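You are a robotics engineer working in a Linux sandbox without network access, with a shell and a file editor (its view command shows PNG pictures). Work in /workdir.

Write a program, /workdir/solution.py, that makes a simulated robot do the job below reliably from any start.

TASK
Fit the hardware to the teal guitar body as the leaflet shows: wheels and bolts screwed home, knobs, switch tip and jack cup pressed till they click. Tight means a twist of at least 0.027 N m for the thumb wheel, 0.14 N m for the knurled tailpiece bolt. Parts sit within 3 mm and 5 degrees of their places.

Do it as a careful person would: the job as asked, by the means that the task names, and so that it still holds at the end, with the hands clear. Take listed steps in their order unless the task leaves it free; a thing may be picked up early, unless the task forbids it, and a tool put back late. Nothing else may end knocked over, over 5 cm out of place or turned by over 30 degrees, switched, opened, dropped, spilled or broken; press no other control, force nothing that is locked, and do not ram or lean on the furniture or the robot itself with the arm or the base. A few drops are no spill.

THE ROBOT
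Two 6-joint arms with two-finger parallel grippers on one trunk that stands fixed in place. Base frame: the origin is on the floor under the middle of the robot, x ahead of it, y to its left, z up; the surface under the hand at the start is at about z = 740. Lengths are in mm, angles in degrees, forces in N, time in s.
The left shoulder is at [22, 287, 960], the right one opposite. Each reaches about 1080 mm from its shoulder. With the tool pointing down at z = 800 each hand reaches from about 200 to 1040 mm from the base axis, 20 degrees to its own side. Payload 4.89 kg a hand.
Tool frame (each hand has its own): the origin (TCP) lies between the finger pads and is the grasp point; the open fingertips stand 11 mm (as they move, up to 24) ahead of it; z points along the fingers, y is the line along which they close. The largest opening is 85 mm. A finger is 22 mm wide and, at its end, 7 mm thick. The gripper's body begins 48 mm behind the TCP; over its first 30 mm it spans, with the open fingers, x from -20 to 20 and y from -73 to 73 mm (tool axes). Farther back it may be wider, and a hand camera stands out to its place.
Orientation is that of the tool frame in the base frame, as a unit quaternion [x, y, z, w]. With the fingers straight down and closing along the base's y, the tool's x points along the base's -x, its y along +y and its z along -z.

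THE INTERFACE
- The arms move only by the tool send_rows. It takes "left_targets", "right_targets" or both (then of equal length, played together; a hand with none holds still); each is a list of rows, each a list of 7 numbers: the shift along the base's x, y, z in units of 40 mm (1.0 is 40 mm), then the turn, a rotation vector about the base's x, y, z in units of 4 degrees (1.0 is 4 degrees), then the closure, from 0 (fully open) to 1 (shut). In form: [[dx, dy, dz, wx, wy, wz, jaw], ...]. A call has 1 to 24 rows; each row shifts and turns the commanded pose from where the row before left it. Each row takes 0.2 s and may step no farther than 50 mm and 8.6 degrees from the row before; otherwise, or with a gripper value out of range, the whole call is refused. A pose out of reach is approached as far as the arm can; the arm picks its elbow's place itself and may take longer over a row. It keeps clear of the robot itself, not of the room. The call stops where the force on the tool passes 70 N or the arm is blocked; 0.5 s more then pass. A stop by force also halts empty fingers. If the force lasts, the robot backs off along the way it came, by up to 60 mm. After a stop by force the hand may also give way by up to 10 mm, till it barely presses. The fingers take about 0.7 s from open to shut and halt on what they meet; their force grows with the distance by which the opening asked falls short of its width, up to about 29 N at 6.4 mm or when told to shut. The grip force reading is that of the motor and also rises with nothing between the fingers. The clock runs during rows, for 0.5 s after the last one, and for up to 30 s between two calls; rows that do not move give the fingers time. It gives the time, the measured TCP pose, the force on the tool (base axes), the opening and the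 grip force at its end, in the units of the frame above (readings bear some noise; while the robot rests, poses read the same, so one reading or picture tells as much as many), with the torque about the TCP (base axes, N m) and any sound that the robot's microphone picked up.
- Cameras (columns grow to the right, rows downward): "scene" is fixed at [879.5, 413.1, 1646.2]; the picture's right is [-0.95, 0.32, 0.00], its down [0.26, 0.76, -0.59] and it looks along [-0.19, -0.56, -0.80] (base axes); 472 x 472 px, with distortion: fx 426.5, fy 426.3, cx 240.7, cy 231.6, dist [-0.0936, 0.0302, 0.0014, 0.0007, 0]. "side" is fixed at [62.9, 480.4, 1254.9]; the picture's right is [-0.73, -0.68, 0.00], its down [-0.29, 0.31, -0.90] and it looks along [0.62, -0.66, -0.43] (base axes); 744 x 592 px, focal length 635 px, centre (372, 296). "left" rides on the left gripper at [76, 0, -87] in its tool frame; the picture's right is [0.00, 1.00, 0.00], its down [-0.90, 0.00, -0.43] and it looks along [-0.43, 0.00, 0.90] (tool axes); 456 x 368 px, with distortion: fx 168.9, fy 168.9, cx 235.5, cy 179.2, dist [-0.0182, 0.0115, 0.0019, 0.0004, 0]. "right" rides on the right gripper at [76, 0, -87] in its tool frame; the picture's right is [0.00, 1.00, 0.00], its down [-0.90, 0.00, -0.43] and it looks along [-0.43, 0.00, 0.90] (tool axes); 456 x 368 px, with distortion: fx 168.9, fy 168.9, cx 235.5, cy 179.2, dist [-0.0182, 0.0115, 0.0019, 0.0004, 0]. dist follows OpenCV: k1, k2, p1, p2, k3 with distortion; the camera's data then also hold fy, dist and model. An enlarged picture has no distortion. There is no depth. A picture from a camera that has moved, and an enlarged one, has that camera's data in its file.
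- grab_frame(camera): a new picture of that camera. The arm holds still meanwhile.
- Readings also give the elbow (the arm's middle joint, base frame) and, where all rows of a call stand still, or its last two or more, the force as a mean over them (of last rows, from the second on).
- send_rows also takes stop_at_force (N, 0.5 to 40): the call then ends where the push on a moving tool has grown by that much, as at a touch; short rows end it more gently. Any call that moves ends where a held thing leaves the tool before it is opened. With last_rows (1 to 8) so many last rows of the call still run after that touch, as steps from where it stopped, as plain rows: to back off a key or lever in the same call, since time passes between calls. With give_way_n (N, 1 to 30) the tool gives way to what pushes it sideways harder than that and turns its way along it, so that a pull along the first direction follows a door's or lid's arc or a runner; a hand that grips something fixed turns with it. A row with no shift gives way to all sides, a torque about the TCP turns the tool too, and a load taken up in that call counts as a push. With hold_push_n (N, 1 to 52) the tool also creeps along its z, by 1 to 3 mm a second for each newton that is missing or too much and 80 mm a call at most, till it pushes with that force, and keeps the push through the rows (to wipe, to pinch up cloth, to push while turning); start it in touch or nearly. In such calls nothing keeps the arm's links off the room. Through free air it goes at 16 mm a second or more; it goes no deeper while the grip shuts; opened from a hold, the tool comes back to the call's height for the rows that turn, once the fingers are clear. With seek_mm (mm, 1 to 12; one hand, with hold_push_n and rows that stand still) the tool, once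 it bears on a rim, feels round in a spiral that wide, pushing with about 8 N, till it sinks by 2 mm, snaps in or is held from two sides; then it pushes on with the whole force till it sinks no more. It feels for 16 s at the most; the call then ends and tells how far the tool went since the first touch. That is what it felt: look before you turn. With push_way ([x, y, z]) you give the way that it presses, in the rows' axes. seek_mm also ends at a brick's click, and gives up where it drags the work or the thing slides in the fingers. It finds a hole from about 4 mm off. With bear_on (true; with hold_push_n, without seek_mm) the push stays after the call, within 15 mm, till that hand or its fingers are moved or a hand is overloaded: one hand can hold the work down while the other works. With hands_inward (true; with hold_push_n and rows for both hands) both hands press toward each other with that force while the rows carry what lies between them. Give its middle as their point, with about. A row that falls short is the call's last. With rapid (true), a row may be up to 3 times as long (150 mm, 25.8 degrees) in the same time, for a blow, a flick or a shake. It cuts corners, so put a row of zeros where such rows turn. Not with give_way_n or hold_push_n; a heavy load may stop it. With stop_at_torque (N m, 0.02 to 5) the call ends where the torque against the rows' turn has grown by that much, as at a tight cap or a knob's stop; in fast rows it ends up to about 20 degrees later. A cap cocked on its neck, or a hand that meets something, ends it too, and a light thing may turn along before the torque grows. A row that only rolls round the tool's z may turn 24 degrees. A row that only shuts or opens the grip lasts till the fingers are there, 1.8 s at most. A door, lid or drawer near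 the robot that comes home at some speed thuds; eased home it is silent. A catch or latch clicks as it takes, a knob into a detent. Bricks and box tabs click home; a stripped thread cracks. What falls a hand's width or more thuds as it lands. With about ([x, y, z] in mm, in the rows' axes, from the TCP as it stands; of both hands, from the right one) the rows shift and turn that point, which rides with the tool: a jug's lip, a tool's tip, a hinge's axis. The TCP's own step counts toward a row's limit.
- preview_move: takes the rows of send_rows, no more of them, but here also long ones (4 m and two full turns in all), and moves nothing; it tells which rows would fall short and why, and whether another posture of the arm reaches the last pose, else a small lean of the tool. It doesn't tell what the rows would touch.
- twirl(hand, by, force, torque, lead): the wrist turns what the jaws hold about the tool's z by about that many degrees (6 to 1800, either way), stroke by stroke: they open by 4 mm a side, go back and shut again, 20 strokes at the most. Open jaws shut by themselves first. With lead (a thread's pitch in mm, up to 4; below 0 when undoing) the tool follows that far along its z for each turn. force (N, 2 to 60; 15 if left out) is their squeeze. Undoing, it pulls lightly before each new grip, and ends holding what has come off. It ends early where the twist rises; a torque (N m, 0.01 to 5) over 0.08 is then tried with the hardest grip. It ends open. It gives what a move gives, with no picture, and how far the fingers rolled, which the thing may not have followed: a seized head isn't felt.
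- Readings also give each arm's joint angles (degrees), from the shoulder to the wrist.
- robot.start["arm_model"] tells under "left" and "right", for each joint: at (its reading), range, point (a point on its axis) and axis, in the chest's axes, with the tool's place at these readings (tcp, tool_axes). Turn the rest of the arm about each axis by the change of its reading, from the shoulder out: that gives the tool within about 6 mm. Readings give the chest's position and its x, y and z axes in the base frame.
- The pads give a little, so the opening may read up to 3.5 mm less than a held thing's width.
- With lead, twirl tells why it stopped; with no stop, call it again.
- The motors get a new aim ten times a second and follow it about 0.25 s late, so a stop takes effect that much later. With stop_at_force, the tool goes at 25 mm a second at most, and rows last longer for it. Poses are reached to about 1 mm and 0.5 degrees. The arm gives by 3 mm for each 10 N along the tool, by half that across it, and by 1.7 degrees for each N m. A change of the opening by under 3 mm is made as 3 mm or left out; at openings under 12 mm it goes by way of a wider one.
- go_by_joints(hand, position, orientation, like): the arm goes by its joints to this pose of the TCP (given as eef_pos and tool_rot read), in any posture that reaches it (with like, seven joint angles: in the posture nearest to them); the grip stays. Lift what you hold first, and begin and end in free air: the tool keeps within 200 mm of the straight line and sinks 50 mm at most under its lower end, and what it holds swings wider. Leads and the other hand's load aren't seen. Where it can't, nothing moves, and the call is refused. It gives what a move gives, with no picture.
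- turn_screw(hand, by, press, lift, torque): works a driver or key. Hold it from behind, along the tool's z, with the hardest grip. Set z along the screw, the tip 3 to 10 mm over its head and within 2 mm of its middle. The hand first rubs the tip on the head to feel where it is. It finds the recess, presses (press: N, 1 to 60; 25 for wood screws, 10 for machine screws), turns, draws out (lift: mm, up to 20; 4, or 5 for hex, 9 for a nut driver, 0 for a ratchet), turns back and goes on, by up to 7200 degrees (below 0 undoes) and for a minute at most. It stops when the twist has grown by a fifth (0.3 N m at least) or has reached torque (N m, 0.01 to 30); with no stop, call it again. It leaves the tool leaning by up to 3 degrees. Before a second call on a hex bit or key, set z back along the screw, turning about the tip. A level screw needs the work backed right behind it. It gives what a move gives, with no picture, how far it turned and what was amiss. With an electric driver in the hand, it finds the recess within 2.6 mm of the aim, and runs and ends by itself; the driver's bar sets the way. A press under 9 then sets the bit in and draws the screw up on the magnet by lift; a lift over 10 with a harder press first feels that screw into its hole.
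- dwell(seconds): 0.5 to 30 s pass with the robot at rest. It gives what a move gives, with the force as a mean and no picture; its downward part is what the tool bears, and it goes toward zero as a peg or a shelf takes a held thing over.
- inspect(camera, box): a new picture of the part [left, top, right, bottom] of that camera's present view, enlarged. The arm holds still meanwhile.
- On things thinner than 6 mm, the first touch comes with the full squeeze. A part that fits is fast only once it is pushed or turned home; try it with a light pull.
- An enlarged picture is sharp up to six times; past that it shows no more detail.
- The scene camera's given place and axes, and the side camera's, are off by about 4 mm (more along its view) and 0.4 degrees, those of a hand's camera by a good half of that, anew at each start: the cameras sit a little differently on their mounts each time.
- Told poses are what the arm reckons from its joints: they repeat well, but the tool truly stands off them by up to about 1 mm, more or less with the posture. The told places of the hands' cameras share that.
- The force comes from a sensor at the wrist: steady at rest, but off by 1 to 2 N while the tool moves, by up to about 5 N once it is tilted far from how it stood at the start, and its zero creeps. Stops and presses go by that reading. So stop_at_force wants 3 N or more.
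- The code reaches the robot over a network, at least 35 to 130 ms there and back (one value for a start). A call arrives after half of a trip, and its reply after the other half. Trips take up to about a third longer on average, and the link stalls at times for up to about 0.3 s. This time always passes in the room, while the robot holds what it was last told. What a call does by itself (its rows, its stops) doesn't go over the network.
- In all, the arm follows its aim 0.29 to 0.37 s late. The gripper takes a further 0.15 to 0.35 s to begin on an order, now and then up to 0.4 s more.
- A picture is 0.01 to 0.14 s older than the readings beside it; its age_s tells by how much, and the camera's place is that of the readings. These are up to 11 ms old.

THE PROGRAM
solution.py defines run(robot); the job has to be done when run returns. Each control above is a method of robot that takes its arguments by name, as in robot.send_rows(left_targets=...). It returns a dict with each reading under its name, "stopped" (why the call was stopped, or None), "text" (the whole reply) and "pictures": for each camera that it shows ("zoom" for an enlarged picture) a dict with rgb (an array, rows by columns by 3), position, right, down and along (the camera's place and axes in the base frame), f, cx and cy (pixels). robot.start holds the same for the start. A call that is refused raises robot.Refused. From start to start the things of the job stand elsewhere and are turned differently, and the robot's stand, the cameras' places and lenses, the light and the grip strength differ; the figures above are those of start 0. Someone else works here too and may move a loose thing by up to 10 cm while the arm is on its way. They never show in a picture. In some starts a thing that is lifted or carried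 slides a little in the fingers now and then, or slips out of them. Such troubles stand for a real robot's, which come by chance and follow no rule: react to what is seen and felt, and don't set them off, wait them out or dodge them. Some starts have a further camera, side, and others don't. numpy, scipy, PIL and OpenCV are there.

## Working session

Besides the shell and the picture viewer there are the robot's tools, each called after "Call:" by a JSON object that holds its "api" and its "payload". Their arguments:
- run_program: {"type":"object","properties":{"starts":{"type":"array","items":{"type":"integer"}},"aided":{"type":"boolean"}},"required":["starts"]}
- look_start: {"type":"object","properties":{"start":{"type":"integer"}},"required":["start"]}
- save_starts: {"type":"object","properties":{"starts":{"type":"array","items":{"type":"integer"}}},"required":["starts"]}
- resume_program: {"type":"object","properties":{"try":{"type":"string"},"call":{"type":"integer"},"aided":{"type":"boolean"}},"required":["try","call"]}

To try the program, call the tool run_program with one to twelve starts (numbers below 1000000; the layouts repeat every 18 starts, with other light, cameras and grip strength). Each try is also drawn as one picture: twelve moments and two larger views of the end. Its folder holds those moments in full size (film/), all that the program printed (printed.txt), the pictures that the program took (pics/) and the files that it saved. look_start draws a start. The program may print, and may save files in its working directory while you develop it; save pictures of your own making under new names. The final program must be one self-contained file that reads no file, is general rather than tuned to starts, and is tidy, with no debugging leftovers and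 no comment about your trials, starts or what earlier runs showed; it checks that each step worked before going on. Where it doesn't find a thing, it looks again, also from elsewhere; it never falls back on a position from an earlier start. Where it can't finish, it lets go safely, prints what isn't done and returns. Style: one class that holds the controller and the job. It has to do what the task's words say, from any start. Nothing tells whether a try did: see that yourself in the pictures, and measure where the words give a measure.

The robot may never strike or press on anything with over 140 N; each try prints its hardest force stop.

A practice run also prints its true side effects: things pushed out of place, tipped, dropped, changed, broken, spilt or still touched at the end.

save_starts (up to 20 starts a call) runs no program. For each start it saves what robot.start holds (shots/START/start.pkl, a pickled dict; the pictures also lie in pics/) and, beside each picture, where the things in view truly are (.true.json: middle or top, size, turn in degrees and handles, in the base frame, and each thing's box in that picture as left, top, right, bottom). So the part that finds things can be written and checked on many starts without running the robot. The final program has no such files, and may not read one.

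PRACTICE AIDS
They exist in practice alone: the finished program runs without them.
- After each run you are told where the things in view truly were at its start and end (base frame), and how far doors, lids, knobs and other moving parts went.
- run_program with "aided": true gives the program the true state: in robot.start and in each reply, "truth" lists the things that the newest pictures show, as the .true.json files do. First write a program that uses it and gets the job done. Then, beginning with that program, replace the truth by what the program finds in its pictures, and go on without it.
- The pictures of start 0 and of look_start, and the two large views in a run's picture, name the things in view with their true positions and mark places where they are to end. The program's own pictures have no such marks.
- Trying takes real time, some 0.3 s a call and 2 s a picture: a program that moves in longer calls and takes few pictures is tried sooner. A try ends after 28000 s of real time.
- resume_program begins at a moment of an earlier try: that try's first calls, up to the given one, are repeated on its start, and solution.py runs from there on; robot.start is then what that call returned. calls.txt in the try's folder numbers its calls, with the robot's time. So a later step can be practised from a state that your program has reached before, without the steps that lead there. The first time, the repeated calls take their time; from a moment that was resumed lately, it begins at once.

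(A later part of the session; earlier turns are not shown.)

```bash
cd /workdir && cat src/10_geometry.py src/20_shapes.py src/25_models.py src/28_maps.py
```

```text
"""Fits the hardware to the teal guitar body in the leaflet's order.

Lengths are mm and angles degrees. A pose is a 4 x 4 matrix in the base frame.
"""
import itertools
from contextlib import suppress
from functools import lru_cache
from types import SimpleNamespace

import cv2
import numpy as np
from scipy.optimize import least_squares
from scipy.spatial import ConvexHull
from scipy.spatial.transform import Rotation

UP = np.array([0.0, 0.0, 1.0])
inv = np.linalg.inv
norm = np.linalg.norm


# ---------------------------------------------------------------- geometry

def frame(place=(0, 0, 0), turn=(0, 0, 0)):
    """Pose from a place and a rotation vector."""
    pose = np.eye(4)
    pose[:3, :3] = cv2.Rodrigues(np.radians(np.asarray(turn, float)))[0]
    pose[:3, 3] = place
    return pose


def upright(place, yaw=0.0):
    return frame(place, (0, 0, yaw))


def tool_pose(place, yaw=0.0, tilt=0.0):
    """Fingers down, closing level; a positive tilt lifts the hand's camera."""
    return upright(place, yaw) @ frame(turn=(0, 180 + tilt, 0))


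def tool_angles(pose):
    """Yaw, tilt and sideways lean of a tool pose."""
    return Rotation.from_matrix(pose[:3, :3] @ np.diag([-1.0, 1.0, -1.0])).as_euler("ZYX", degrees=True)


def shifted(pose, shift):
    return frame(shift) @ pose


def raised(pose, height):
    return shifted(pose, UP * height)


def swivelled(pose, point, yaw):
    """The pose turned about the upright through one of its points."""
    pivot = apply(pose, point)
    return upright(pivot, yaw) @ shifted(pose, -pivot)


def apply(pose, points):
    return np.asarray(points, float) @ pose[:3, :3].T + pose[:3, 3]


def turn_between(start, end):
    """Rotation vector, in base axes, that takes one pose's axes to another's."""
    return Rotation.from_matrix(end[:3, :3] @ start[:3, :3].T).as_rotvec(degrees=True)


def heading(vector):
    return np.degrees(np.arctan2(vector[1], vector[0]))


def lean(pose):
    return np.degrees(np.arccos(np.clip(pose[2, 2], -1, 1)))


def wrap(angle, period=360):
    return (angle + period / 2) % period - period / 2


def unit(vectors):
    return vectors / np.maximum(norm(vectors, axis=-1, keepdims=True), 1e-9)


def arm_chain(model, angles):
    """Tool pose, joint points and joint axes, in the chest's axes, at these joint angles."""
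    moved, points, axes = np.eye(4), [], []
    for point, axis, change in zip(model["point"], model["axis"], np.subtract(angles, model["at"])):
        points.append(apply(moved, point))
        axes.append(moved[:3, :3] @ axis)
        moved = moved @ frame(point, np.multiply(axis, change)) @ frame(np.negative(point))
    tool = frame(model["tcp"])
    tool[:3, :3] = np.transpose(model["tool_axes"])
    return moved @ tool, np.array(points), np.array(axes)


def arm_solve(model, target):
    """Joint angles and joint points for a tool pose in the chest's axes, or None."""
    angles = np.array(model["at"], float)
    low, high = np.transpose(model["range"])
    for _ in range(40):
        tool, points, axes = arm_chain(model, angles)
        error = np.r_[target[:3, 3] - tool[:3, 3], np.radians(turn_between(tool, target)) * 200]
        if norm(error) < 0.5:
            return angles, points
        jacobian = np.c_[np.cross(axes, tool[:3, 3] - points), axes * 200].T
        step = np.degrees(np.linalg.solve(jacobian.T @ jacobian + 30 * np.eye(len(angles)), jacobian.T @ error))
        angles = np.clip(angles + step * min(1, 30 / abs(step).max()), low, high)
    return None


def middle_of(model, pose):
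    return apply(pose, UP * model.height / 2)


def gripped(part, tool):
    """Pose of a part in the tool's frame once the fingers have squared and centred it."""
    pose = inv(tool) @ part.pose
    if not part.model.long:
        pose = pose @ upright((0, 0, 0), heading(pose[1]) - 90)
    across = max((side * pose[:3, k] for k in (1, 2) for side in (-1, 1)), key=lambda axis: axis[1])
    turn = unit(np.cross(across, (0, 1, 0))) * np.degrees(np.arccos(min(across[1], 1)))
    middle = middle_of(part.model, pose)
    return frame(middle * (1, 0, 1), turn) @ shifted(pose, -middle)


# ---------------------------------------------------------------- shapes

def outline(core, radius, spacing):
    """Points round a convex core (point, line or polygon) grown by a radius: (core points, normals)."""
    core = np.asarray(core, float)
    sides = np.roll(core, -1, axis=0) - core
    facing = np.arctan2(-sides[:, 0], sides[:, 1])
    bases, angles = [], []
    for k, corner in enumerate(core):
        sweep = (facing[k] - facing[k - 1]) % (2 * np.pi) or 2 * np.pi
        count = max(int(sweep * radius / spacing), int(sweep * 2.6)) if radius else 0
        angles += list(facing[k - 1] + sweep * (np.arange(count) + 0.5) / max(count, 1))
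        bases += [corner] * count
        count = int(norm(sides[k]) / spacing)
        angles += [facing[k]] * count
        bases += [corner + sides[k] * (i + 0.5) / count for i in range(count)]
    return np.array(bases), np.c_[np.cos(angles), np.sin(angles)]


def ring(core, radius, height, spacing):
    """Points and tangents of a level outline."""
    bases, normals = outline(core, radius, spacing)
    level = np.zeros(len(bases))
    return np.c_[bases + radius * normals, level + height], np.c_[-normals[:, 1], normals[:, 0], level]


def dot(x=0.0, y=0.0):
    return [(x, y)]


def box(half_x, half_y, x=0.0, y=0.0):
    return [(x + half_x, y + half_y), (x - half_x, y + half_y), (x - half_x, y - half_y), (x + half_x, y - half_y)]


def bar(half_length):
    return [(half_length, 0), (-half_length, 0)]


def hexagon(across, x=0.0, y=0.0):
    return [(x + across / 3 ** 0.5 * np.cos(a), y + across / 3 ** 0.5 * np.sin(a)) for a in np.arange(6) * np.pi / 3]


def hull(core, profile):
    """Half spaces of a convex solid."""
    around = np.exp(1j * np.arange(24) * np.pi / 12)
    points = [(x + r * a.real, y + r * a.imag, z) for x, y in core for r, z, *_ in profile for a in around]
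    return np.unique(ConvexHull(points).equations.round(4), axis=0)


def shape(solids, marks=(), spacing=0.7):
    """A thing's model.

    solids: (core, profile), a profile being (radius, height, is a crease) from the bottom up;
    marks: (core, radius, height) of holes and spots on its level faces.
    A ring that is no crease shows only where one of the two faces that meet in it is turned away.
    """
    rings = [(*ring(core, r, z, spacing), np.array([[0, 1], [0, -1]])) for core, r, z in marks]
    for core, profile in solids:
        faces = [(0, -1)] + [(z1 - z0, r0 - r1) for (r0, z0, _), (r1, z1, _) in zip(profile, profile[1:])] + [(0, 1)]
        for k, (r, z, crease) in enumerate(profile):
            rings.append((*ring(core, r, z, spacing), np.array([[0, 1], [0, -1]] if crease else faces[k:k + 2])))
    points, tangents = (np.vstack([entry[k] for entry in rings]) for k in (0, 1))
    slopes = np.concatenate([np.broadcast_to(faces, (len(found), 2, 2)) for found, _, faces in rings])
    normals = slopes[..., :1] * np.cross(tangents, UP)[:, None] + slopes[..., 1:] * UP
    return SimpleNamespace(solids=solids, spacing=spacing, hulls=[hull(*solid) for solid in solids],
                           points=points, tangents=tangents, normals=normals)


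def hidden(points, eye, planes, slack):
    """Which points a convex solid, shrunk by slack, hides from the eye."""
    at_point = points @ planes[:, :3].T + planes[:, 3] + slack
    change = eye @ planes[:, :3].T + planes[:, 3] + slack - at_point
    crossing = -at_point / np.where(abs(change) < 1e-9, 1e-9, change)
    enter = np.where(change <= -1e-9, crossing, 0).max(axis=1)
    leave = np.where(change > -1e-9, crossing, 1).min(axis=1)
    return enter < leave


def visible_edges(model, eye):
    """Points and tangents of the model's edges and contours as seen from the eye (its own frame)."""
    shows = np.einsum("nfk,nk->nf", model.normals, eye - model.points).prod(axis=1) < 0
    points, tangents = [model.points[shows]], [model.tangents[shows]]
    for core, profile in model.solids:
        for (r0, z0, _), (r1, z1, _) in zip(profile, profile[1:]):
            count = int(np.hypot(r1 - r0, z1 - z0) / model.spacing)
            if count < 2:
                continue
            for corner in np.asarray(core, float):
                to_eye = eye[:2] - corner
                cosine = (r0 + (r1 - r0) / (z1 - z0) * (eye[2] - z0)) / max(norm(to_eye), 1e-6)
                for side in (-1, 1) if abs(cosine) < 1 else ():
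                    angle = np.arctan2(to_eye[1], to_eye[0]) + side * np.arccos(cosine)
                    normal = np.array([np.cos(angle), np.sin(angle)])
                    if corner @ normal >= max(np.dot(core, normal)) - 1e-6:
                        low, high = np.r_[corner + r0 * normal, z0], np.r_[corner + r1 * normal, z1]
                        points.append(low + np.outer((np.arange(count) + 0.5) / count, high - low))
                        tangents.append(np.tile(unit(high - low), (count, 1)))
    points, tangents = np.vstack(points), np.vstack(tangents)
    seen = np.ones(len(points), bool)
    for planes in model.hulls:
        seen &= ~hidden(points, eye, planes, 0.05)
    return points[seen], tangents[seen]


def placed(planes, pose):
    """Half spaces of a solid that stands at this pose."""
    normals = planes[:, :3] @ pose[:3, :3].T
    return np.c_[normals, planes[:, 3] - normals @ pose[:3, 3]]


def hardware(name, count, solids, marks=(), spacing=0.7, **facts):
    model = shape(solids, marks, spacing)
    vars(model).update(name=name, count=count, long=False, rests=(0,), pitch=0, clicks=False, push=0, clear=0.45, slack=4,
                       height=model.points[:, 2].max(), radius=norm(model.points[:, :2], axis=1).max())
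    model.steepest = 63 if facts.get("long") else 56
    vars(model).update(facts)
    return model


def fingertip(opening):
    """How far the fingertips stand ahead of the TCP."""
    return np.interp(opening, (9, 25, 42, 64, 85), (24, 23.4, 21.7, 17.5, 10.5))


def grid(*axes):
    return np.stack(np.meshgrid(*axes), axis=-1).reshape(-1, len(axes))


@lru_cache(maxsize=256)
def hand_points(width, opening):
    """Points of a hand whose fingers close from an opening to a width, in the tool frame."""
    tip = fingertip(width)
    half = np.vstack([
        grid(np.linspace(-11, 11, 9), np.linspace(width / 2 + 0.5, opening / 2 + 7, 5), tip - np.r_[0, 4, 9, 16, 25]),
        grid((-18, 0, 18), opening / 2 + np.r_[0, 8, 16], [tip - 33]),
        grid((-14, 0, 14), opening / 2 + np.r_[24, 34], [tip - 45]),
        grid((-25, 0, 25), (0, 25, 50), [-46]),
        grid((-14, 0, 14), (62, 71), [-59]),
        grid((-70, -40, 45), (0, 40), (-72, -140, -210)),
        grid((60, 85, 110), (0, 20), (-70, -100, -130))])
    return np.vstack([half, half * (1, -1, 1)])


def finger_hulls(opening):
    """Half spaces of the two fingers and the palm, in the tool frame."""
    tip = fingertip(opening)
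    pads = [hull(box(11, 3.7, 0, side * (opening / 2 + 3.7)), [(0.1, tip - 38), (0.1, tip)]) for side in (-1, 1)]
    links = [hull(box(18, 12, 0, side * (opening / 2 + 13)), [(0.1, -60), (0.1, tip - 36)]) for side in (-1, 1)]
    return pads + links + [hull(box(20, 73), [(0.1, -80), (0.1, -48)])]


def assembly(things, marks=(), spacing=1.5):
    """One model of several upright things, each given as (place, model)."""
    return shape([(np.add(core, at[:2]), [(radius, height + at[2], crease) for radius, height, crease in profile])
                  for at, model in things for core, profile in model.solids], marks, spacing)


# ---------------------------------------------------------------- the job

TABLE = 740.0

# rests: the tilts at which a loose part can lie, the likeliest first. The fingers close on its width
# between one of the floors and the height hold. Over its site, its foot is first guided at the height
# entry, is let go at the height release, after a push if it has one, and ends at the height seat.
# clear: how well a picture must bear out its edges.
PICKUP = hardware("pickup", 2, [(box(38.5, 13.5), [(0.5, 0, 0), (3, 1, 0), (4, 3.5, 0), (4, 24.5, 0), (3, 27, 0), (0.5, 28, 0)])],
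                  [(dot(x), 2.6, 28.2) for x in np.arange(-25, 26, 10)], 1.5, long=True,
                  rests=(0, 90, 180), width=35, floors=[4, 15], hold=25, entry=0, release=-11.5, seat=-17, clear=0.7)
WHEEL = hardware("thumb wheel", 2, [(dot(), [(9.9, 0, 1), (9.9, 4.5, 0), (9.5, 5, 1)])], [(dot(), 2.3, 5)],
                 width=20, floors=[0.8], hold=4.5, entry=21, release=7, seat=3.4, pitch=0.7, twist=0.027)
BRIDGE = hardware("bridge", 1, [(bar(37.5), [(6.5, 0, 1), (6.5, 9.3, 1)]), (box(30, 2), [(0.3, 9.3, 0), (0.3, 13, 1)])],
                  [(dot(x), 2.5, 9.3) for x in (-37, 37)], 1.0, long=True,
                  rests=(0, 90, 140), width=13, floors=[1.5], hold=9, entry=21, release=8.5, seat=8.4)
TAILPIECE = hardware("tailpiece", 1, [(bar(42), [(9, 0, 1), (9, 13, 1)])], [(dot(x), 4.5, 13) for x in (-41, 41)], 1.0,
                     long=True, rests=(0, 90), width=18, floors=[2], hold=12, entry=0, release=0, seat=0, slack=2.5)
BOLT = hardware("tailpiece bolt", 2,
                [(dot(), [(3.95, 0, 1), (3.95, 22.8, 0)]), (dot(), [(9.95, 22.8, 1), (9.95, 30, 0), (9.2, 31, 1)])],
                rests=(75, 180), width=20, floors=[23.8], hold=30, entry=13, release=-1, seat=-9.7, pitch=1.25, twist=0.14)
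ORANGE_KNOB, BLACK_KNOB = (
    hardware(colour + " knob", 2, [(dot(), [(12.5, 0, 1), (12.5, 1.5, 0)]), (dot(), [(11.8, 1.5, 0), (11.4, 14.5, 0), (10.5, 16, 1)])],
             [(dot(), 3.1, 0)], rests=(0, 94, 180), width=23.5, floors=[4], hold=14, entry=14, release=8.5, seat=3.5, clicks=True)
    for colour in ("orange", "black"))
RING = hardware("switch ring", 1, [(dot(), [(17.5, 0, 1), (17.5, 2, 1)])], [(dot(), 6.3, 2)],
                width=35, floors=[-2, 0.3], hold=2, entry=7, release=4.5, seat=0)
TIP = hardware("switch tip", 1, [(dot(), [(4.85, 0, 1), (6, 10.5, 0), (6, 15.8, 1), (3.9, 18, 0)])], [(dot(), 1.9, 0)], 0.5,
               rests=(84, 0), width=12, floors=[7], hold=14, entry=22, release=16.5, seat=10.5, clicks=True, push=20)
CUP = hardware("jack cup", 1, [(dot(), [(9.15, 0, 1), (9.15, 15, 0)]), (dot(), [(14, 15, 1), (14, 17.4, 0), (13.45, 18, 1)])],
               [(dot(), 3.2, 22)], rests=(72, 180, 0), width=28, floors=[13], hold=17.5, entry=0, release=-10, seat=-15, clicks=True)
HARDWARE = [PICKUP, WHEEL, BRIDGE, TAILPIECE, BOLT, ORANGE_KNOB, BLACK_KNOB, RING, TIP, CUP]

# The body's frame lies on its top face, midway between the tailpiece holes; the neck is toward -y.
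BODY_HEIGHT = 45
BODY_OUTLINE = [(116, -320), (99, -322), (54, -294), (29, -297), (29, -218), (-29, -218), (-29, -297), (-36, -297), (-50, -269),
                (-117, -267), (-131, -235), (-110, -129), (-121, -98), (-156, -39), (-165, 10), (-150, 68), (-103, 105), (-25, 126),
                (62, 121), (119, 97), (148, 69), (164, 15), (149, -54), (122, -103), (114, -140), (143, -239), (144, -267)]
MAT_OUTLINE, MAT_HEIGHT = box(170, 230, 0, -100), 3
BODY_MIDDLE = (0, -98, 0)
CAVITIES, POSTS, HOLES = [(0, -88), (0, -184)], [(-37, -46), (37, -46)], [(-41, 0), (41, 0)]
ORANGE_POTS, BLACK_POTS = [(-98, -66), (-125, -21)], [(-85, 12), (-112, 57)]
SWITCH, JACK = (83, -246), (-45, 82)
BODY_FACES = [(box(42, 17, *at), -17) for at in CAVITIES] + [(BODY_OUTLINE, 0), (box(29, 39.5, 0, -257.5), -16)]
SPARE_PLACES = [(45, 62), (10, 72), (100, -10), (105, 45), (-20, -135), (-85, -215)]
LEDGES = [upright((*np.add(start, end) / 2, 0), heading(np.subtract(end, start)) + 90) @ frame((-12, 0, 0))
          for start, end in zip(BODY_OUTLINE, BODY_OUTLINE[1:]) if norm(np.subtract(end, start)) > 55]
BODY_MARKS = [(box(38.65, 13.65, *at), 4.35, 0) for at in CAVITIES] + [(dot(*at), 4.3, 0) for at in HOLES] + [(dot(*JACK), 9.5, 0)]

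CAVITY = shape([], [(box(38.65, 13.65), 4.35, 0)], 1.0)
POST = shape([(dot(), [(2, 0, 1), (2, 20.1, 0), (1.1, 21, 1)])], spacing=0.4)
POST_PAIR = assembly([((x, 0, z), model) for x in (-37, 37) for model, z in ((POST, 0), (WHEEL, WHEEL.seat))], spacing=0.6)
HOLE_PAIR = shape([], [(dot(*at), 4.3, 0) for at in HOLES], 0.5)
TAILPIECE_HOLE = shape([], [(dot(), 4.5, 13)], 0.5)
POT = shape([(hexagon(12), [(0, 0, 0), (0, 3, 1)]), (dot(), [(3, 3, 0), (3, 13.2, 1), (2.2, 14, 1)])], spacing=0.4)
LEVER = shape([(dot(), [(6, 0, 1), (6, 6.15, 0), (5.15, 7, 1)]), (dot(), [(1.75, 7, 0), (1.75, 21.5, 0), (1.25, 22, 1)])],
              spacing=0.4)
JACK_HOLE = shape([], [(dot(), 9.5, 0)])
STUDS = [((*at, 0), model) for model, places in ((POST, POSTS), (POT, ORANGE_POTS + BLACK_POTS), (LEVER, [SWITCH])) for at in places]

# The leaflet's steps: the part, its place on the body and the feature that is seen there.
STEPS = [(model, at, feature) for model, places, feature in (
    (PICKUP, CAVITIES, CAVITY), (WHEEL, POSTS, POST), (BRIDGE, [(0, -46)], POST_PAIR), (TAILPIECE, [(0, 0)], HOLE_PAIR),
    (BOLT, HOLES, TAILPIECE_HOLE), (ORANGE_KNOB, ORANGE_POTS, POT), (BLACK_KNOB, BLACK_POTS, POT),
    (RING, [SWITCH], LEVER), (TIP, [SWITCH], LEVER), (CUP, [JACK], JACK_HOLE)) for at in places]

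# The tray's frame lies in the middle of its top face.
TRAY_HEIGHT, TRAY_OUTLINE = 16, box(108, 50)
TRAY = shape([(TRAY_OUTLINE, [(0, -TRAY_HEIGHT, 1), (0, 0, 1)])], spacing=2)
PEGS = shape([(dot(*at), [(radius, 0, 1), (radius, height, 1)]) for at, radius, height in
              [((-80.5, 0), 8, 8), ((-80.5, 0), 6, 15), ((22.5, 25), 2, 10)]
              + [((-32.5, y), radius, height) for y in (-25, 25) for radius, height in ((5, 8), (2, 16))]])
TRAY_SEATS = ([(RING, frame((-80.5, 0, 8))), (TIP, frame((22.5, 25, 0))), (CUP, frame((22.5, -25, -8)))]
              + [(model, frame((x, y, z))) for model, x, z in ((WHEEL, -32.5, 8), (BOLT, 82.5, -13)) for y in (-25, 25)])
LEANING_WHEELS = [[upright((-32.5, y, 0), yaw) @ frame((12, 0, 4.5), (0, 26, 0)) for yaw in range(0, 360, 20)] for y in (-25, 25)]

# The leaflet, with a margin; its frame lies in the middle of its foot, with x pointing to its back.
LEAFLET = shape([(box(100 - x / 2, 220, 92 + x / 2), [(0, 0, 1), (0, 1.73 * x + 25, 1)]) for x in range(0, 150, 10)], spacing=20)

# Where to look for the parts, in the body's frame: the first round, then farther afield.
LOOKOUTS = [(-120, -370), (190, -370), (30, 220), (-150, 180), (200, 180)]
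MORE_LOOKOUTS = [(-130, -100), (150, -100), (-100, 450), (200, 450), (40, -420)]


# ---------------------------------------------------------------- height maps

MAP_CORNER, MAP_SIZE = np.array([-200, -1200]), (2400, 1700)


def cells(points):
    return np.clip(np.round(np.asarray(points)[..., :2] - MAP_CORNER), 0, np.subtract(MAP_SIZE[::-1], 1)).astype(np.int32)


def tops(pose, model):
    """For each solid of a thing, the corners of a level face that covers it from above."""
    clouds = [apply(pose, np.vstack([ring(core, r + 1, z, model.spacing + 2)[0] for r, z, _ in profile]))
              for core, profile in model.solids]
    return [np.maximum(points[ConvexHull(points[:, :2]).vertices], (-np.inf, -np.inf, points[:, 2].max())) for points in clouds]


def height_map(faces, things):
    """Heights in cells of 1 mm of level faces, of which the first lie uppermost, and of things, each given as (pose, model)."""
    heights = np.full(MAP_SIZE, TABLE, np.float32)
    for corners in faces[::-1] + sorted((top for thing in things for top in tops(*thing)), key=lambda top: top[0, 2]):
        cv2.fillPoly(heights, [cells(corners)], float(corners[0, 2]))
    return heights


def ground(terrain, points):
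    at = cells(points)
    return terrain[at[..., 1], at[..., 0]]


def clearance(terrain, points):
    """How far the points keep over the terrain; below zero, they sink into it."""
    return (points[:, 2] - ground(terrain, points)).min()


def grown(terrain, margin):
    """The terrain with its rises widened by a margin, or narrowed by one below zero."""
    return (cv2.dilate if margin > 0 else cv2.erode)(terrain, np.ones((2 * abs(margin) + 1,) * 2))
```

```bash
cd /workdir && cat src/30_vision.py src/35_finding.py
```

```text
# ---------------------------------------------------------------- vision

COLOUR_WEIGHT = np.array([1.0, 1.5, 1.5])
EDGE_NOISE, EDGE_CLEAR = 0.5, 2.0


def camera_pose(picture):
    pose = frame(picture["position"])
    pose[:3, :3] = Rotation.from_matrix(np.transpose([picture[axis] for axis in ("right", "down", "along")])).as_matrix()
    return pose


def make_view(picture, pose, screens=(), terrain=None):
    """A picture with its camera, and what hides things in it: the half spaces of solids, and a height map."""
    rgb, focal, centre = picture["rgb"], picture["f"], np.array([picture["cx"], picture["cy"]])
    if picture.get("dist") is not None:
        rgb = cv2.undistort(rgb, np.array([[focal, 0, centre[0]], [0, focal, centre[1]], [0, 0, 1]]), np.array(picture["dist"]))
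    lab = cv2.GaussianBlur(cv2.cvtColor(rgb.astype(np.float32) / 255, cv2.COLOR_RGB2Lab), (0, 0), 1.0)
    return SimpleNamespace(rgb=rgb, lab=lab, pose=pose, focal=focal, centre=centre, screens=list(screens),
                           terrain=terrain, size=np.array(rgb.shape[1::-1]), slopes=None)


def project(view, points):
    local = (np.asarray(points, float) - view.pose[:3, 3]) @ view.pose[:3, :3]
    return local[..., :2] / np.maximum(local[..., 2:], 1.0) * view.focal + view.centre


def on_plane(view, pixels, height):
    """Where the rays of these pixels meet a level plane."""
    flat = (np.asarray(pixels, float) - view.centre) / view.focal
    rays = np.concatenate([flat, np.ones(flat.shape[:-1] + (1,))], axis=-1) @ view.pose[:3, :3].T
    return view.pose[:3, 3] + rays * (height - view.pose[2, 3]) / rays[..., 2:]


def sample(image, pixels):
    return cv2.remap(image, pixels.astype(np.float32), None, cv2.INTER_LINEAR, borderMode=cv2.BORDER_REPLICATE)


def in_sight(view, points):
    pixels = project(view, points)
    seen = np.all((pixels > 3) & (pixels < view.size - 4), axis=-1)
    for planes in view.screens:
        seen &= ~hidden(points, view.pose[:3, 3], planes, -0.6)
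    if view.terrain is not None:
        rays = points + unit(view.pose[:3, 3] - points) * np.arange(2, 70, 3)[:, None, None]
        seen &= (rays[..., 2] > ground(view.terrain, rays) - 0.5).all(axis=0)
    return seen


def edges_in_view(view, model, pose):
    """The model's edge points that the view shows, with their pixels and their normals there."""
    local, tangents = visible_edges(model, apply(inv(pose), view.pose[:3, 3]))
    seen = in_sight(view, apply(pose, local))
    local, tangents = local[seen], tangents[seen]
    pixels = project(view, apply(pose, local))
    along = unit(project(view, apply(pose, local + 0.01 * tangents)) - pixels)
    return local, pixels, np.c_[along[:, 1], -along[:, 0]]


def match_edges(view, pixels, normals, reach):
    """For each edge point, the offset (px) along its normal to the picture's edge, and how clear that is."""
    steps = np.arange(-reach - 1, reach + 1.01, 0.5)
    line = pixels[:, None] + normals[:, None] * steps[None, :, None]
    along = normals[:, None, ::-1] * (-1.5, 1.5)
    before, middle, after = (sample(view.lab, line + k * along) for k in (-1, 0, 1))
    profile = (before + middle + after) / 3
    slope = norm((profile[:, 2:] - profile[:, :-2]) * COLOUR_WEIGHT, axis=2)
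    askew = norm((after - before) * COLOUR_WEIGHT, axis=2)[:, 2:-2] / 3
    left, peak, right, steps = slope[:, :-2], slope[:, 1:-1], slope[:, 2:], steps[2:-2]
    excess = np.maximum(peak - askew - EDGE_NOISE, 0)
    clarity = np.where((peak >= left) & (peak > right), excess / (excess + EDGE_CLEAR), 0)
    best = np.arange(len(pixels)), np.argmax(clarity * np.exp(-0.7 * (steps / reach) ** 2), axis=1)
    bend = np.minimum(left[best] - 2 * peak[best] + right[best], -1e-6)
    return steps[best[1]] + np.clip(0.25 * (left[best] - right[best]) / bend, -0.5, 0.5), clarity[best]


def traced(view, model, pose):
    """The model's edge points, the pixels where they show, and the normals there, weighted by clarity."""
    points, pixels, normals = edges_in_view(view, model, pose)
    offsets, clarity = match_edges(view, pixels, normals, 2)
    return points, pixels + normals * offsets[:, None], normals * clarity[:, None]


def edge_scores(views, model, pose):
    """How well the pictures bear out each of the model's edge points at this pose, from 0 to 1."""
    scores = []
    for view in views:
        _, pixels, normals = edges_in_view(view, model, pose)
        if len(pixels):
            offsets, clarity = match_edges(view, pixels, normals, 2)
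            scores += list(np.minimum(clarity * 1.5, 1) * np.exp(-0.5 * (offsets / 1.3) ** 2))
    return np.array(scores)


def support(views, model, pose):
    scores = edge_scores(views, model, pose)
    return scores.sum() / max(len(scores), 15)


def all_round(views, model, pose):
    """The support of the model's edges in the direction where it is weakest; a mere straight line has none."""
    ways, least = np.exp(1j * np.arange(12) * np.pi / 12), []
    for view in views:
        weights = (edges_in_view(view, model, pose)[2] @ [ways.real, ways.imag]) ** 4
        least.append((edge_scores([view], model, pose) @ weights / np.maximum(weights.sum(axis=0), 3)).min())
    return np.mean(least)


def refine(views, model, pose, spread, reaches=(6, 4, 3, 2, 2)):
    """Fits the model's edges to the pictures'. spread: the pose's play in level axes through its middle."""
    axes = upright(apply(pose, model.points.mean(axis=0)), heading(pose[:3, 1]) - 90)
    start, change = inv(axes) @ pose, np.zeros(6)
    free = np.flatnonzero(spread)
    prior = np.diag(1 / np.asarray(spread, float)[free] ** 2)
    for reach in reaches:
        rows, offsets, clarity = [], [], []
        for view in views:
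            local, pixels, normals = edges_in_view(view, model, pose)
            if len(local):
                nudged = [axes @ frame(*(change + 0.01 * np.eye(6)[k]).reshape(2, 3)) @ start for k in free]
                rows.append(np.transpose([((project(view, apply(other, local)) - pixels) * normals).sum(axis=1) * 100
                                          for other in nudged]))
                for collected, found in zip((offsets, clarity), match_edges(view, pixels, normals, reach)):
                    collected.append(found)
        if not rows:
            break
        rows, offsets, clarity = np.vstack(rows), np.concatenate(offsets), np.concatenate(clarity)
        step = np.zeros(len(free))
        for _ in range(5):
            weights = 0.3 * clarity / (1 + ((offsets - rows @ step) / (0.35 * reach)) ** 2) ** 2
            step = np.linalg.solve(rows.T * weights @ rows + prior, rows.T * weights @ offsets - prior @ change[free])
        change[free] += step
        pose = axes @ frame(*change.reshape(2, 3)) @ start
    return pose


def edge_maps(view):
    """Clarity of the picture's edges for each of twelve directions."""
    if view.slopes is None:
        across, down = (cv2.Sobel(view.lab, cv2.CV_32F, *order, scale=1 / 8) * COLOUR_WEIGHT.astype(np.float32)
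                        for order in ((1, 0), (0, 1)))
        slopes = [norm(across * np.float32(np.cos(a)) + down * np.float32(np.sin(a)), axis=2)
                  for a in np.arange(12) * np.pi / 12]
        excess = [np.maximum(slopes[k] - 1.5 * slopes[k - 6] - EDGE_NOISE, 0) for k in range(12)]
        view.slopes = np.array([cv2.dilate(e / (e + EDGE_CLEAR), np.ones((2, 2))) for e in excess])
    return view.slopes


def scan(view, model, poses, radius, keep=4, each=4):
    """The most promising of these poses when slid by up to radius in their level plane."""
    maps, found = edge_maps(view), []
    for pose in poses:
        _, pixels, normals = edges_in_view(view, model, pose)
        if len(pixels) < 15:
            continue
        thin = slice(None, None, len(pixels) // 160 + 1)
        bins = np.round(np.arctan2(normals[thin, 1], normals[thin, 0]) * 12 / np.pi).astype(int) % 12
        middle = project(view, pose[:3, 3])
        span = int(radius * view.focal / norm(pose[:3, 3] - view.pose[:3, 3])) + 1
        score = np.zeros((2 * span + 1, 2 * span + 1), np.float32)
        for k, (u, v) in zip(bins, np.round(pixels[thin]).astype(int)):
            top, left = max(span - v, 0), max(span - u, 0)
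            patch = maps[k, max(v - span, 0):v + span + 1, max(u - span, 0):u + span + 1]
            score[top:top + patch.shape[0], left:left + patch.shape[1]] += patch
        for _ in range(min(keep, each)):
            v, u = np.unravel_index(score.argmax(), score.shape)
            place = on_plane(view, middle + (u - span, v - span), pose[2, 3])
            found.append((score[v, u] / len(bins), shifted(pose, place - pose[:3, 3])))
            cv2.circle(score, (int(u), int(v)), 4, 0, -1)
    return [pose for _, pose in sorted(found, key=lambda pair: -pair[0])[:keep]]


def locate(views, model, poses, radius, spread, keep=4):
    """Best fit near the given poses, as (pose, support)."""
    fits = [refine(views, model, pose, spread) for pose in scan(views[0], model, poses, radius, keep)]
    return max(((pose, support(views, model, pose)) for pose in fits), key=lambda fit: fit[1], default=(poses[0], 0.0))


# ---------------------------------------------------------------- finding things

CELL, SURE = 4, 1.35
FREE_PLAY = (3, 3, 2, 6, 6, 6)


def teal(lab):
    return (lab[..., 1] < -9) & (abs(lab[..., 2]) < -1.2 * lab[..., 1])


def plan_view(view, image, height):
    """The image laid out on the map at a height, in cells of CELL mm; zero where the view shows nothing."""
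    places = grid(*(MAP_CORNER[k] + np.arange(0, MAP_SIZE[1 - k], CELL) for k in (0, 1)), [height])
    shows = in_sight(view, places)
    columns = MAP_SIZE[1] // CELL
    return sample(image.astype(np.float32), project(view, places).reshape(-1, columns, 2)) * shows.reshape(-1, columns)


def match_patches(plan, patches, height, yaws):
    """Pose and score at which weighted outlines, given as (corners, weight), best cover a plan view."""
    half = int(max(norm(corners, axis=1).max() for corners, _ in patches) / CELL) + 1
    fits = []
    for yaw in yaws:
        pattern = np.zeros((2 * half + 1, 2 * half + 1), np.float32)
        for corners, weight in patches:
            corners = np.dot(corners, upright((0, 0, 0), yaw)[:2, :2].T) / CELL + half
            cv2.fillPoly(pattern, [np.round(corners * 16).astype(np.int32)], weight, shift=4)
        _, score, _, at = cv2.minMaxLoc(cv2.filter2D(plan, -1, pattern / abs(pattern).sum(), borderType=cv2.BORDER_CONSTANT))
        fits.append((upright((*(MAP_CORNER + np.multiply(at, CELL)), height), yaw), score))
    return max(fits, key=lambda fit: fit[1])


def rough_body(view):
    """Pose of the body from its colour and outline, and how well they match."""
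    corners = np.array(BODY_OUTLINE, float)
    middle = corners.mean(axis=0)
    plan = plan_view(view, teal(view.lab) * 2 - 1, TABLE + BODY_HEIGHT)
    pose, score = match_patches(plan, [((corners - middle) * 1.2, -1), (corners - middle, 1)], TABLE + BODY_HEIGHT, range(0, 360, 4))
    return pose @ frame((*-middle, 0)), score


def mosaic(views, point, half, cell=0.6):
    """Joins pictures taken from one place into a view straight down on a square round a point."""
    pose = frame(views[0].pose[:3, 3], (180, 0, 0))
    local, size = apply(inv(pose), point), int(2 * half / cell)
    picture = {"f": local[2] / cell, "cx": size / 2 - local[0] / cell, "cy": size / 2 - local[1] / cell,
               "rgb": np.zeros((size, size, 3), np.uint8)}
    places = on_plane(make_view(picture, pose), grid(np.arange(size), np.arange(size)), point[2]).reshape(size, size, 3)
    total, weights = 0, 0
    for view in views:
        pixels = project(view, places)
        weight = np.clip(np.minimum(pixels, view.size - 1 - pixels).min(axis=-1, keepdims=True), 0.01, 30)
        total, weights = total + weight * sample(view.rgb, pixels), weights + weight
    picture["rgb"] = np.round(total / weights).astype(np.uint8)
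    return make_view(picture, pose, views[0].screens)


def woodness(yellow):
    """From 1 where a picture's yellowness is the table's to -1 where it is grey or white."""
    return np.clip(5 * (yellow / np.percentile(yellow, 87) - 0.57), -1, 1)


def find_leaflet(view, beyond):
    """Pose of the leaflet, which stands beyond some x, and how well it matches."""
    paper = -woodness(view.lab[..., 2] / (view.lab[..., 0] + 16))
    paper[(paper > 0) & (view.lab[..., 0] < 0.7 * np.percentile(view.lab[..., 0], 70))] = 0
    patches = [(box(12, 208, 13), 1), (box(12, 210, -13), -1)]
    patches += [(box(12, 18, 13, side * y), weight) for side in (-1, 1) for y, weight in ((192, 3), (236, -3))]
    plan = plan_view(view, paper, TABLE)
    plan[:, :int((beyond - MAP_CORNER[0]) / CELL)] = 0
    return match_patches(plan, patches, TABLE, range(-40, 41, 2))


def find_table_end(view, middle):
    """The y at which the table ends to the right of a point, and how clear that edge is."""
    column, row = ((middle[:2] - MAP_CORNER) / CELL).astype(int)
    profile = plan_view(view, woodness(view.lab[..., 2]), TABLE)[:row, column - 35:column + 45].mean(axis=1)
    steps = np.convolve(profile, np.repeat([0.1, -0.1], 5), "valid")
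    return MAP_CORNER[1] + CELL * (steps.argmax() + 4.5), steps.max()


def tones(view):
    """Yellowness and lightness of each pixel, as shares of the wood's."""
    tone = view.lab[..., 2] / (view.lab[..., 0] + 16)
    wood = tone > min(0.2, np.percentile(tone, 98))
    return tone / np.median(tone[wood]), view.lab[..., 0] / np.median(view.lab[..., 0][wood])


def silhouette(view, model, pose):
    mask = np.zeros(view.size[::-1], np.uint8)
    for core, profile in model.solids:
        points = apply(pose, np.vstack([ring(core, radius, height, 3)[0] for radius, height, _ in profile]))
        cv2.fillConvexPoly(mask, cv2.convexHull(np.round(project(view, points)).astype(np.int32)), 1)
    return mask


def stencil(mask):
    """Weights that compare a silhouette with a band round it."""
    band = cv2.dilate(mask, np.ones((13, 13))) - cv2.dilate(mask, np.ones((3, 3)))
    return (mask / max(mask.sum(), 1) - band / max(band.sum(), 1)).astype(np.float32)


def resting(model, tilt, yaw, slope=0):
    """Pose of a part that touches a level face, with its middle over the origin. A long part tilts about its length."""
    turn = (tilt, 0, 0) if model.long else (0, tilt, 0)
    pose = upright((0, 0, 0), yaw) @ frame(turn=(0, slope, 0)) @ frame(turn=turn) @ frame(-UP * model.height / 2)
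    return raised(pose, -apply(pose, model.points)[:, 2].min())


def attitudes(model, yaw):
    """Poses that cover the ways in which a fallen part can lie; a long one lies along about this yaw."""
    if model.long:
        return [resting(model, tilt, yaw + turn, slope) for tilt in range(0, 360, 18) for slope in range(-45, 46, 15) for turn in (-6, 0, 6)]
    tilts = {*model.rests, *range(0, 181 if len(model.rests) > 1 else 91, 15)}
    return [resting(model, tilt, yaw) for tilt in sorted(tilts) for yaw in (range(0, 360, 20) if tilt % 180 else [0])]


def settled(terrain, model, pose):
    """The pose, raised or lowered till the part touches the terrain."""
    return raised(pose, -clearance(terrain, apply(pose, model.points)))


def blobs(view, likeness, model, tilt, count):
    """Pixels and yaws at which a resting part's silhouette best covers the pixels that are like it, with their scores."""
    below = frame((*view.pose[:2, 3], TABLE))
    half = int(view.focal * (max(model.radius, model.height) + 10) / (view.pose[2, 3] - TABLE))
    patch = SimpleNamespace(**{**vars(view), "centre": np.array([half, half]), "size": np.array([2 * half + 1] * 2)})
    yaws = range(0, 180, 10) if model.long or tilt % 180 else [0]
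    scores = np.array([cv2.filter2D(likeness, -1, stencil(silhouette(patch, model, below @ resting(model, tilt, yaw))))
                       for yaw in yaws])
    best, found = scores.max(axis=0), []
    while len(found) < count and best.max() > 0.3:
        row, column = np.unravel_index(best.argmax(), best.shape)
        found.append(((column, row), yaws[scores[:, row, column].argmax()], best.max()))
        cv2.circle(best, (int(column), int(row)), half // 2, 0, -1)
    return found


def colour_fits(view, model, mask):
    """Whether what a mask covers is orange just if the part is. The bridge, with its brass saddles, may be either."""
    hues = (tones(view)[0] + view.lab[..., 1] / 5)[cv2.erode(mask, np.ones((3, 3))) > 0]
    return len(hues) > 0 and (model is BRIDGE or (np.percentile(hues, 85) > 2.5) == (model is ORANGE_KNOB))


def overlap(one, other):
    """Whether the middle of either part lies within the other."""
    return any((planes @ inv(a.pose) @ b.pose @ (0, 0, b.model.height / 2, 1)).max() < 4
               for a, b in ((one, other), (other, one)) for planes in a.model.hulls)


def play(model, pose):
    """How far a loose part's pose is left free in a fit."""
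    if min(abs(lean(pose) - tilt) for tilt in (0, *model.rests)) > 0.01:
        return FREE_PLAY
    return 3, 3, 0.7, 0, 0, 5 * (model.long or 1 < lean(pose) < 179)


def is_gone(view, model, pose):
    """Whether a view that should show a thing does not."""
    return in_sight(view, apply(pose, model.points)).all() and locate([view], model, [pose], 4, (3, 3, 1, 0, 0, 2), 2)[1] < 0.3


def fit_rests(views, model, pose):
    """For each way in which a part can rest near a pose, the pose that fits the views best."""
    terrain, spot = grown(views[0].terrain, -5), middle_of(model, pose)
    for tilt in model.rests:
        yaws = range(0, 360, 20) if tilt % 180 else [0]
        if model.long:
            yaws = [heading(pose[:3, 0]) + end + turn for end in (0, 180) for turn in (-6, -3, 0, 3, 6)]
        poses = [settled(terrain, model, shifted(resting(model, tilt, yaw), spot)) for yaw in yaws]
        yield locate(views, model, poses, 12, play(model, poses[0]))[0]


def likeliest(views, model, poses):
    """Of the poses in which a part neither sinks in nor floats, the one with the most edges that show, and its support.

    A part is likelier to rest than to lean, above all where there is nothing to lean on.
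    """
    low, high = (grown(views[0].terrain, margin) for margin in (-5, 3))

    def evidence(pose):
        points = apply(pose, model.points)
        if clearance(low, points) < -3 or clearance(high, points) > 6:
            return -np.inf
        level = ground(high, points).max() - ground(low, points).min() < 1
        odds = 1 if play(model, pose) != FREE_PLAY else 0.6 if level else 0.87
        return (edge_scores(views, model, pose) - 0.3).sum() * (odds + 0.05 * (lean(pose) < 45))

    best = max(poses, key=evidence)
    return best, support(views, model, best) * (evidence(best) > 0)


def fit_fallen(top, views, model, poses):
    """Pose and support of a part in close views, given poses that fit the view from above at some height."""
    low, high = (grown(views[0].terrain, margin) for margin in (-5, 3))
    rays = [(middle_of(model, pose) - top.pose[:3, 3]) / (middle_of(model, pose) - top.pose[:3, 3])[2] for pose in poses]
    free = [shifted(pose, ray * height) for pose, ray in zip(poses, rays) for height in range(-48, 49, 3)]
    free = [pose for pose in free if clearance(low, points := apply(pose, model.points)) > -4 and clearance(high, points) < 4]
    fits = [refine([top, *views], model, pose, FREE_PLAY) for view in views for pose in scan(view, model, free, 3, 6, 1)]
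    fits += [pose @ frame(UP * model.height, (180, 0, 0)) for pose in fits]
    fits = [refine(views, model, pose, FREE_PLAY, (4, 3, 2, 2)) for pose in fits]
    best = likeliest(views, model, fits + poses[:1])[0]
    return likeliest(views, model, [best, *fit_rests(views, model, best)])
```

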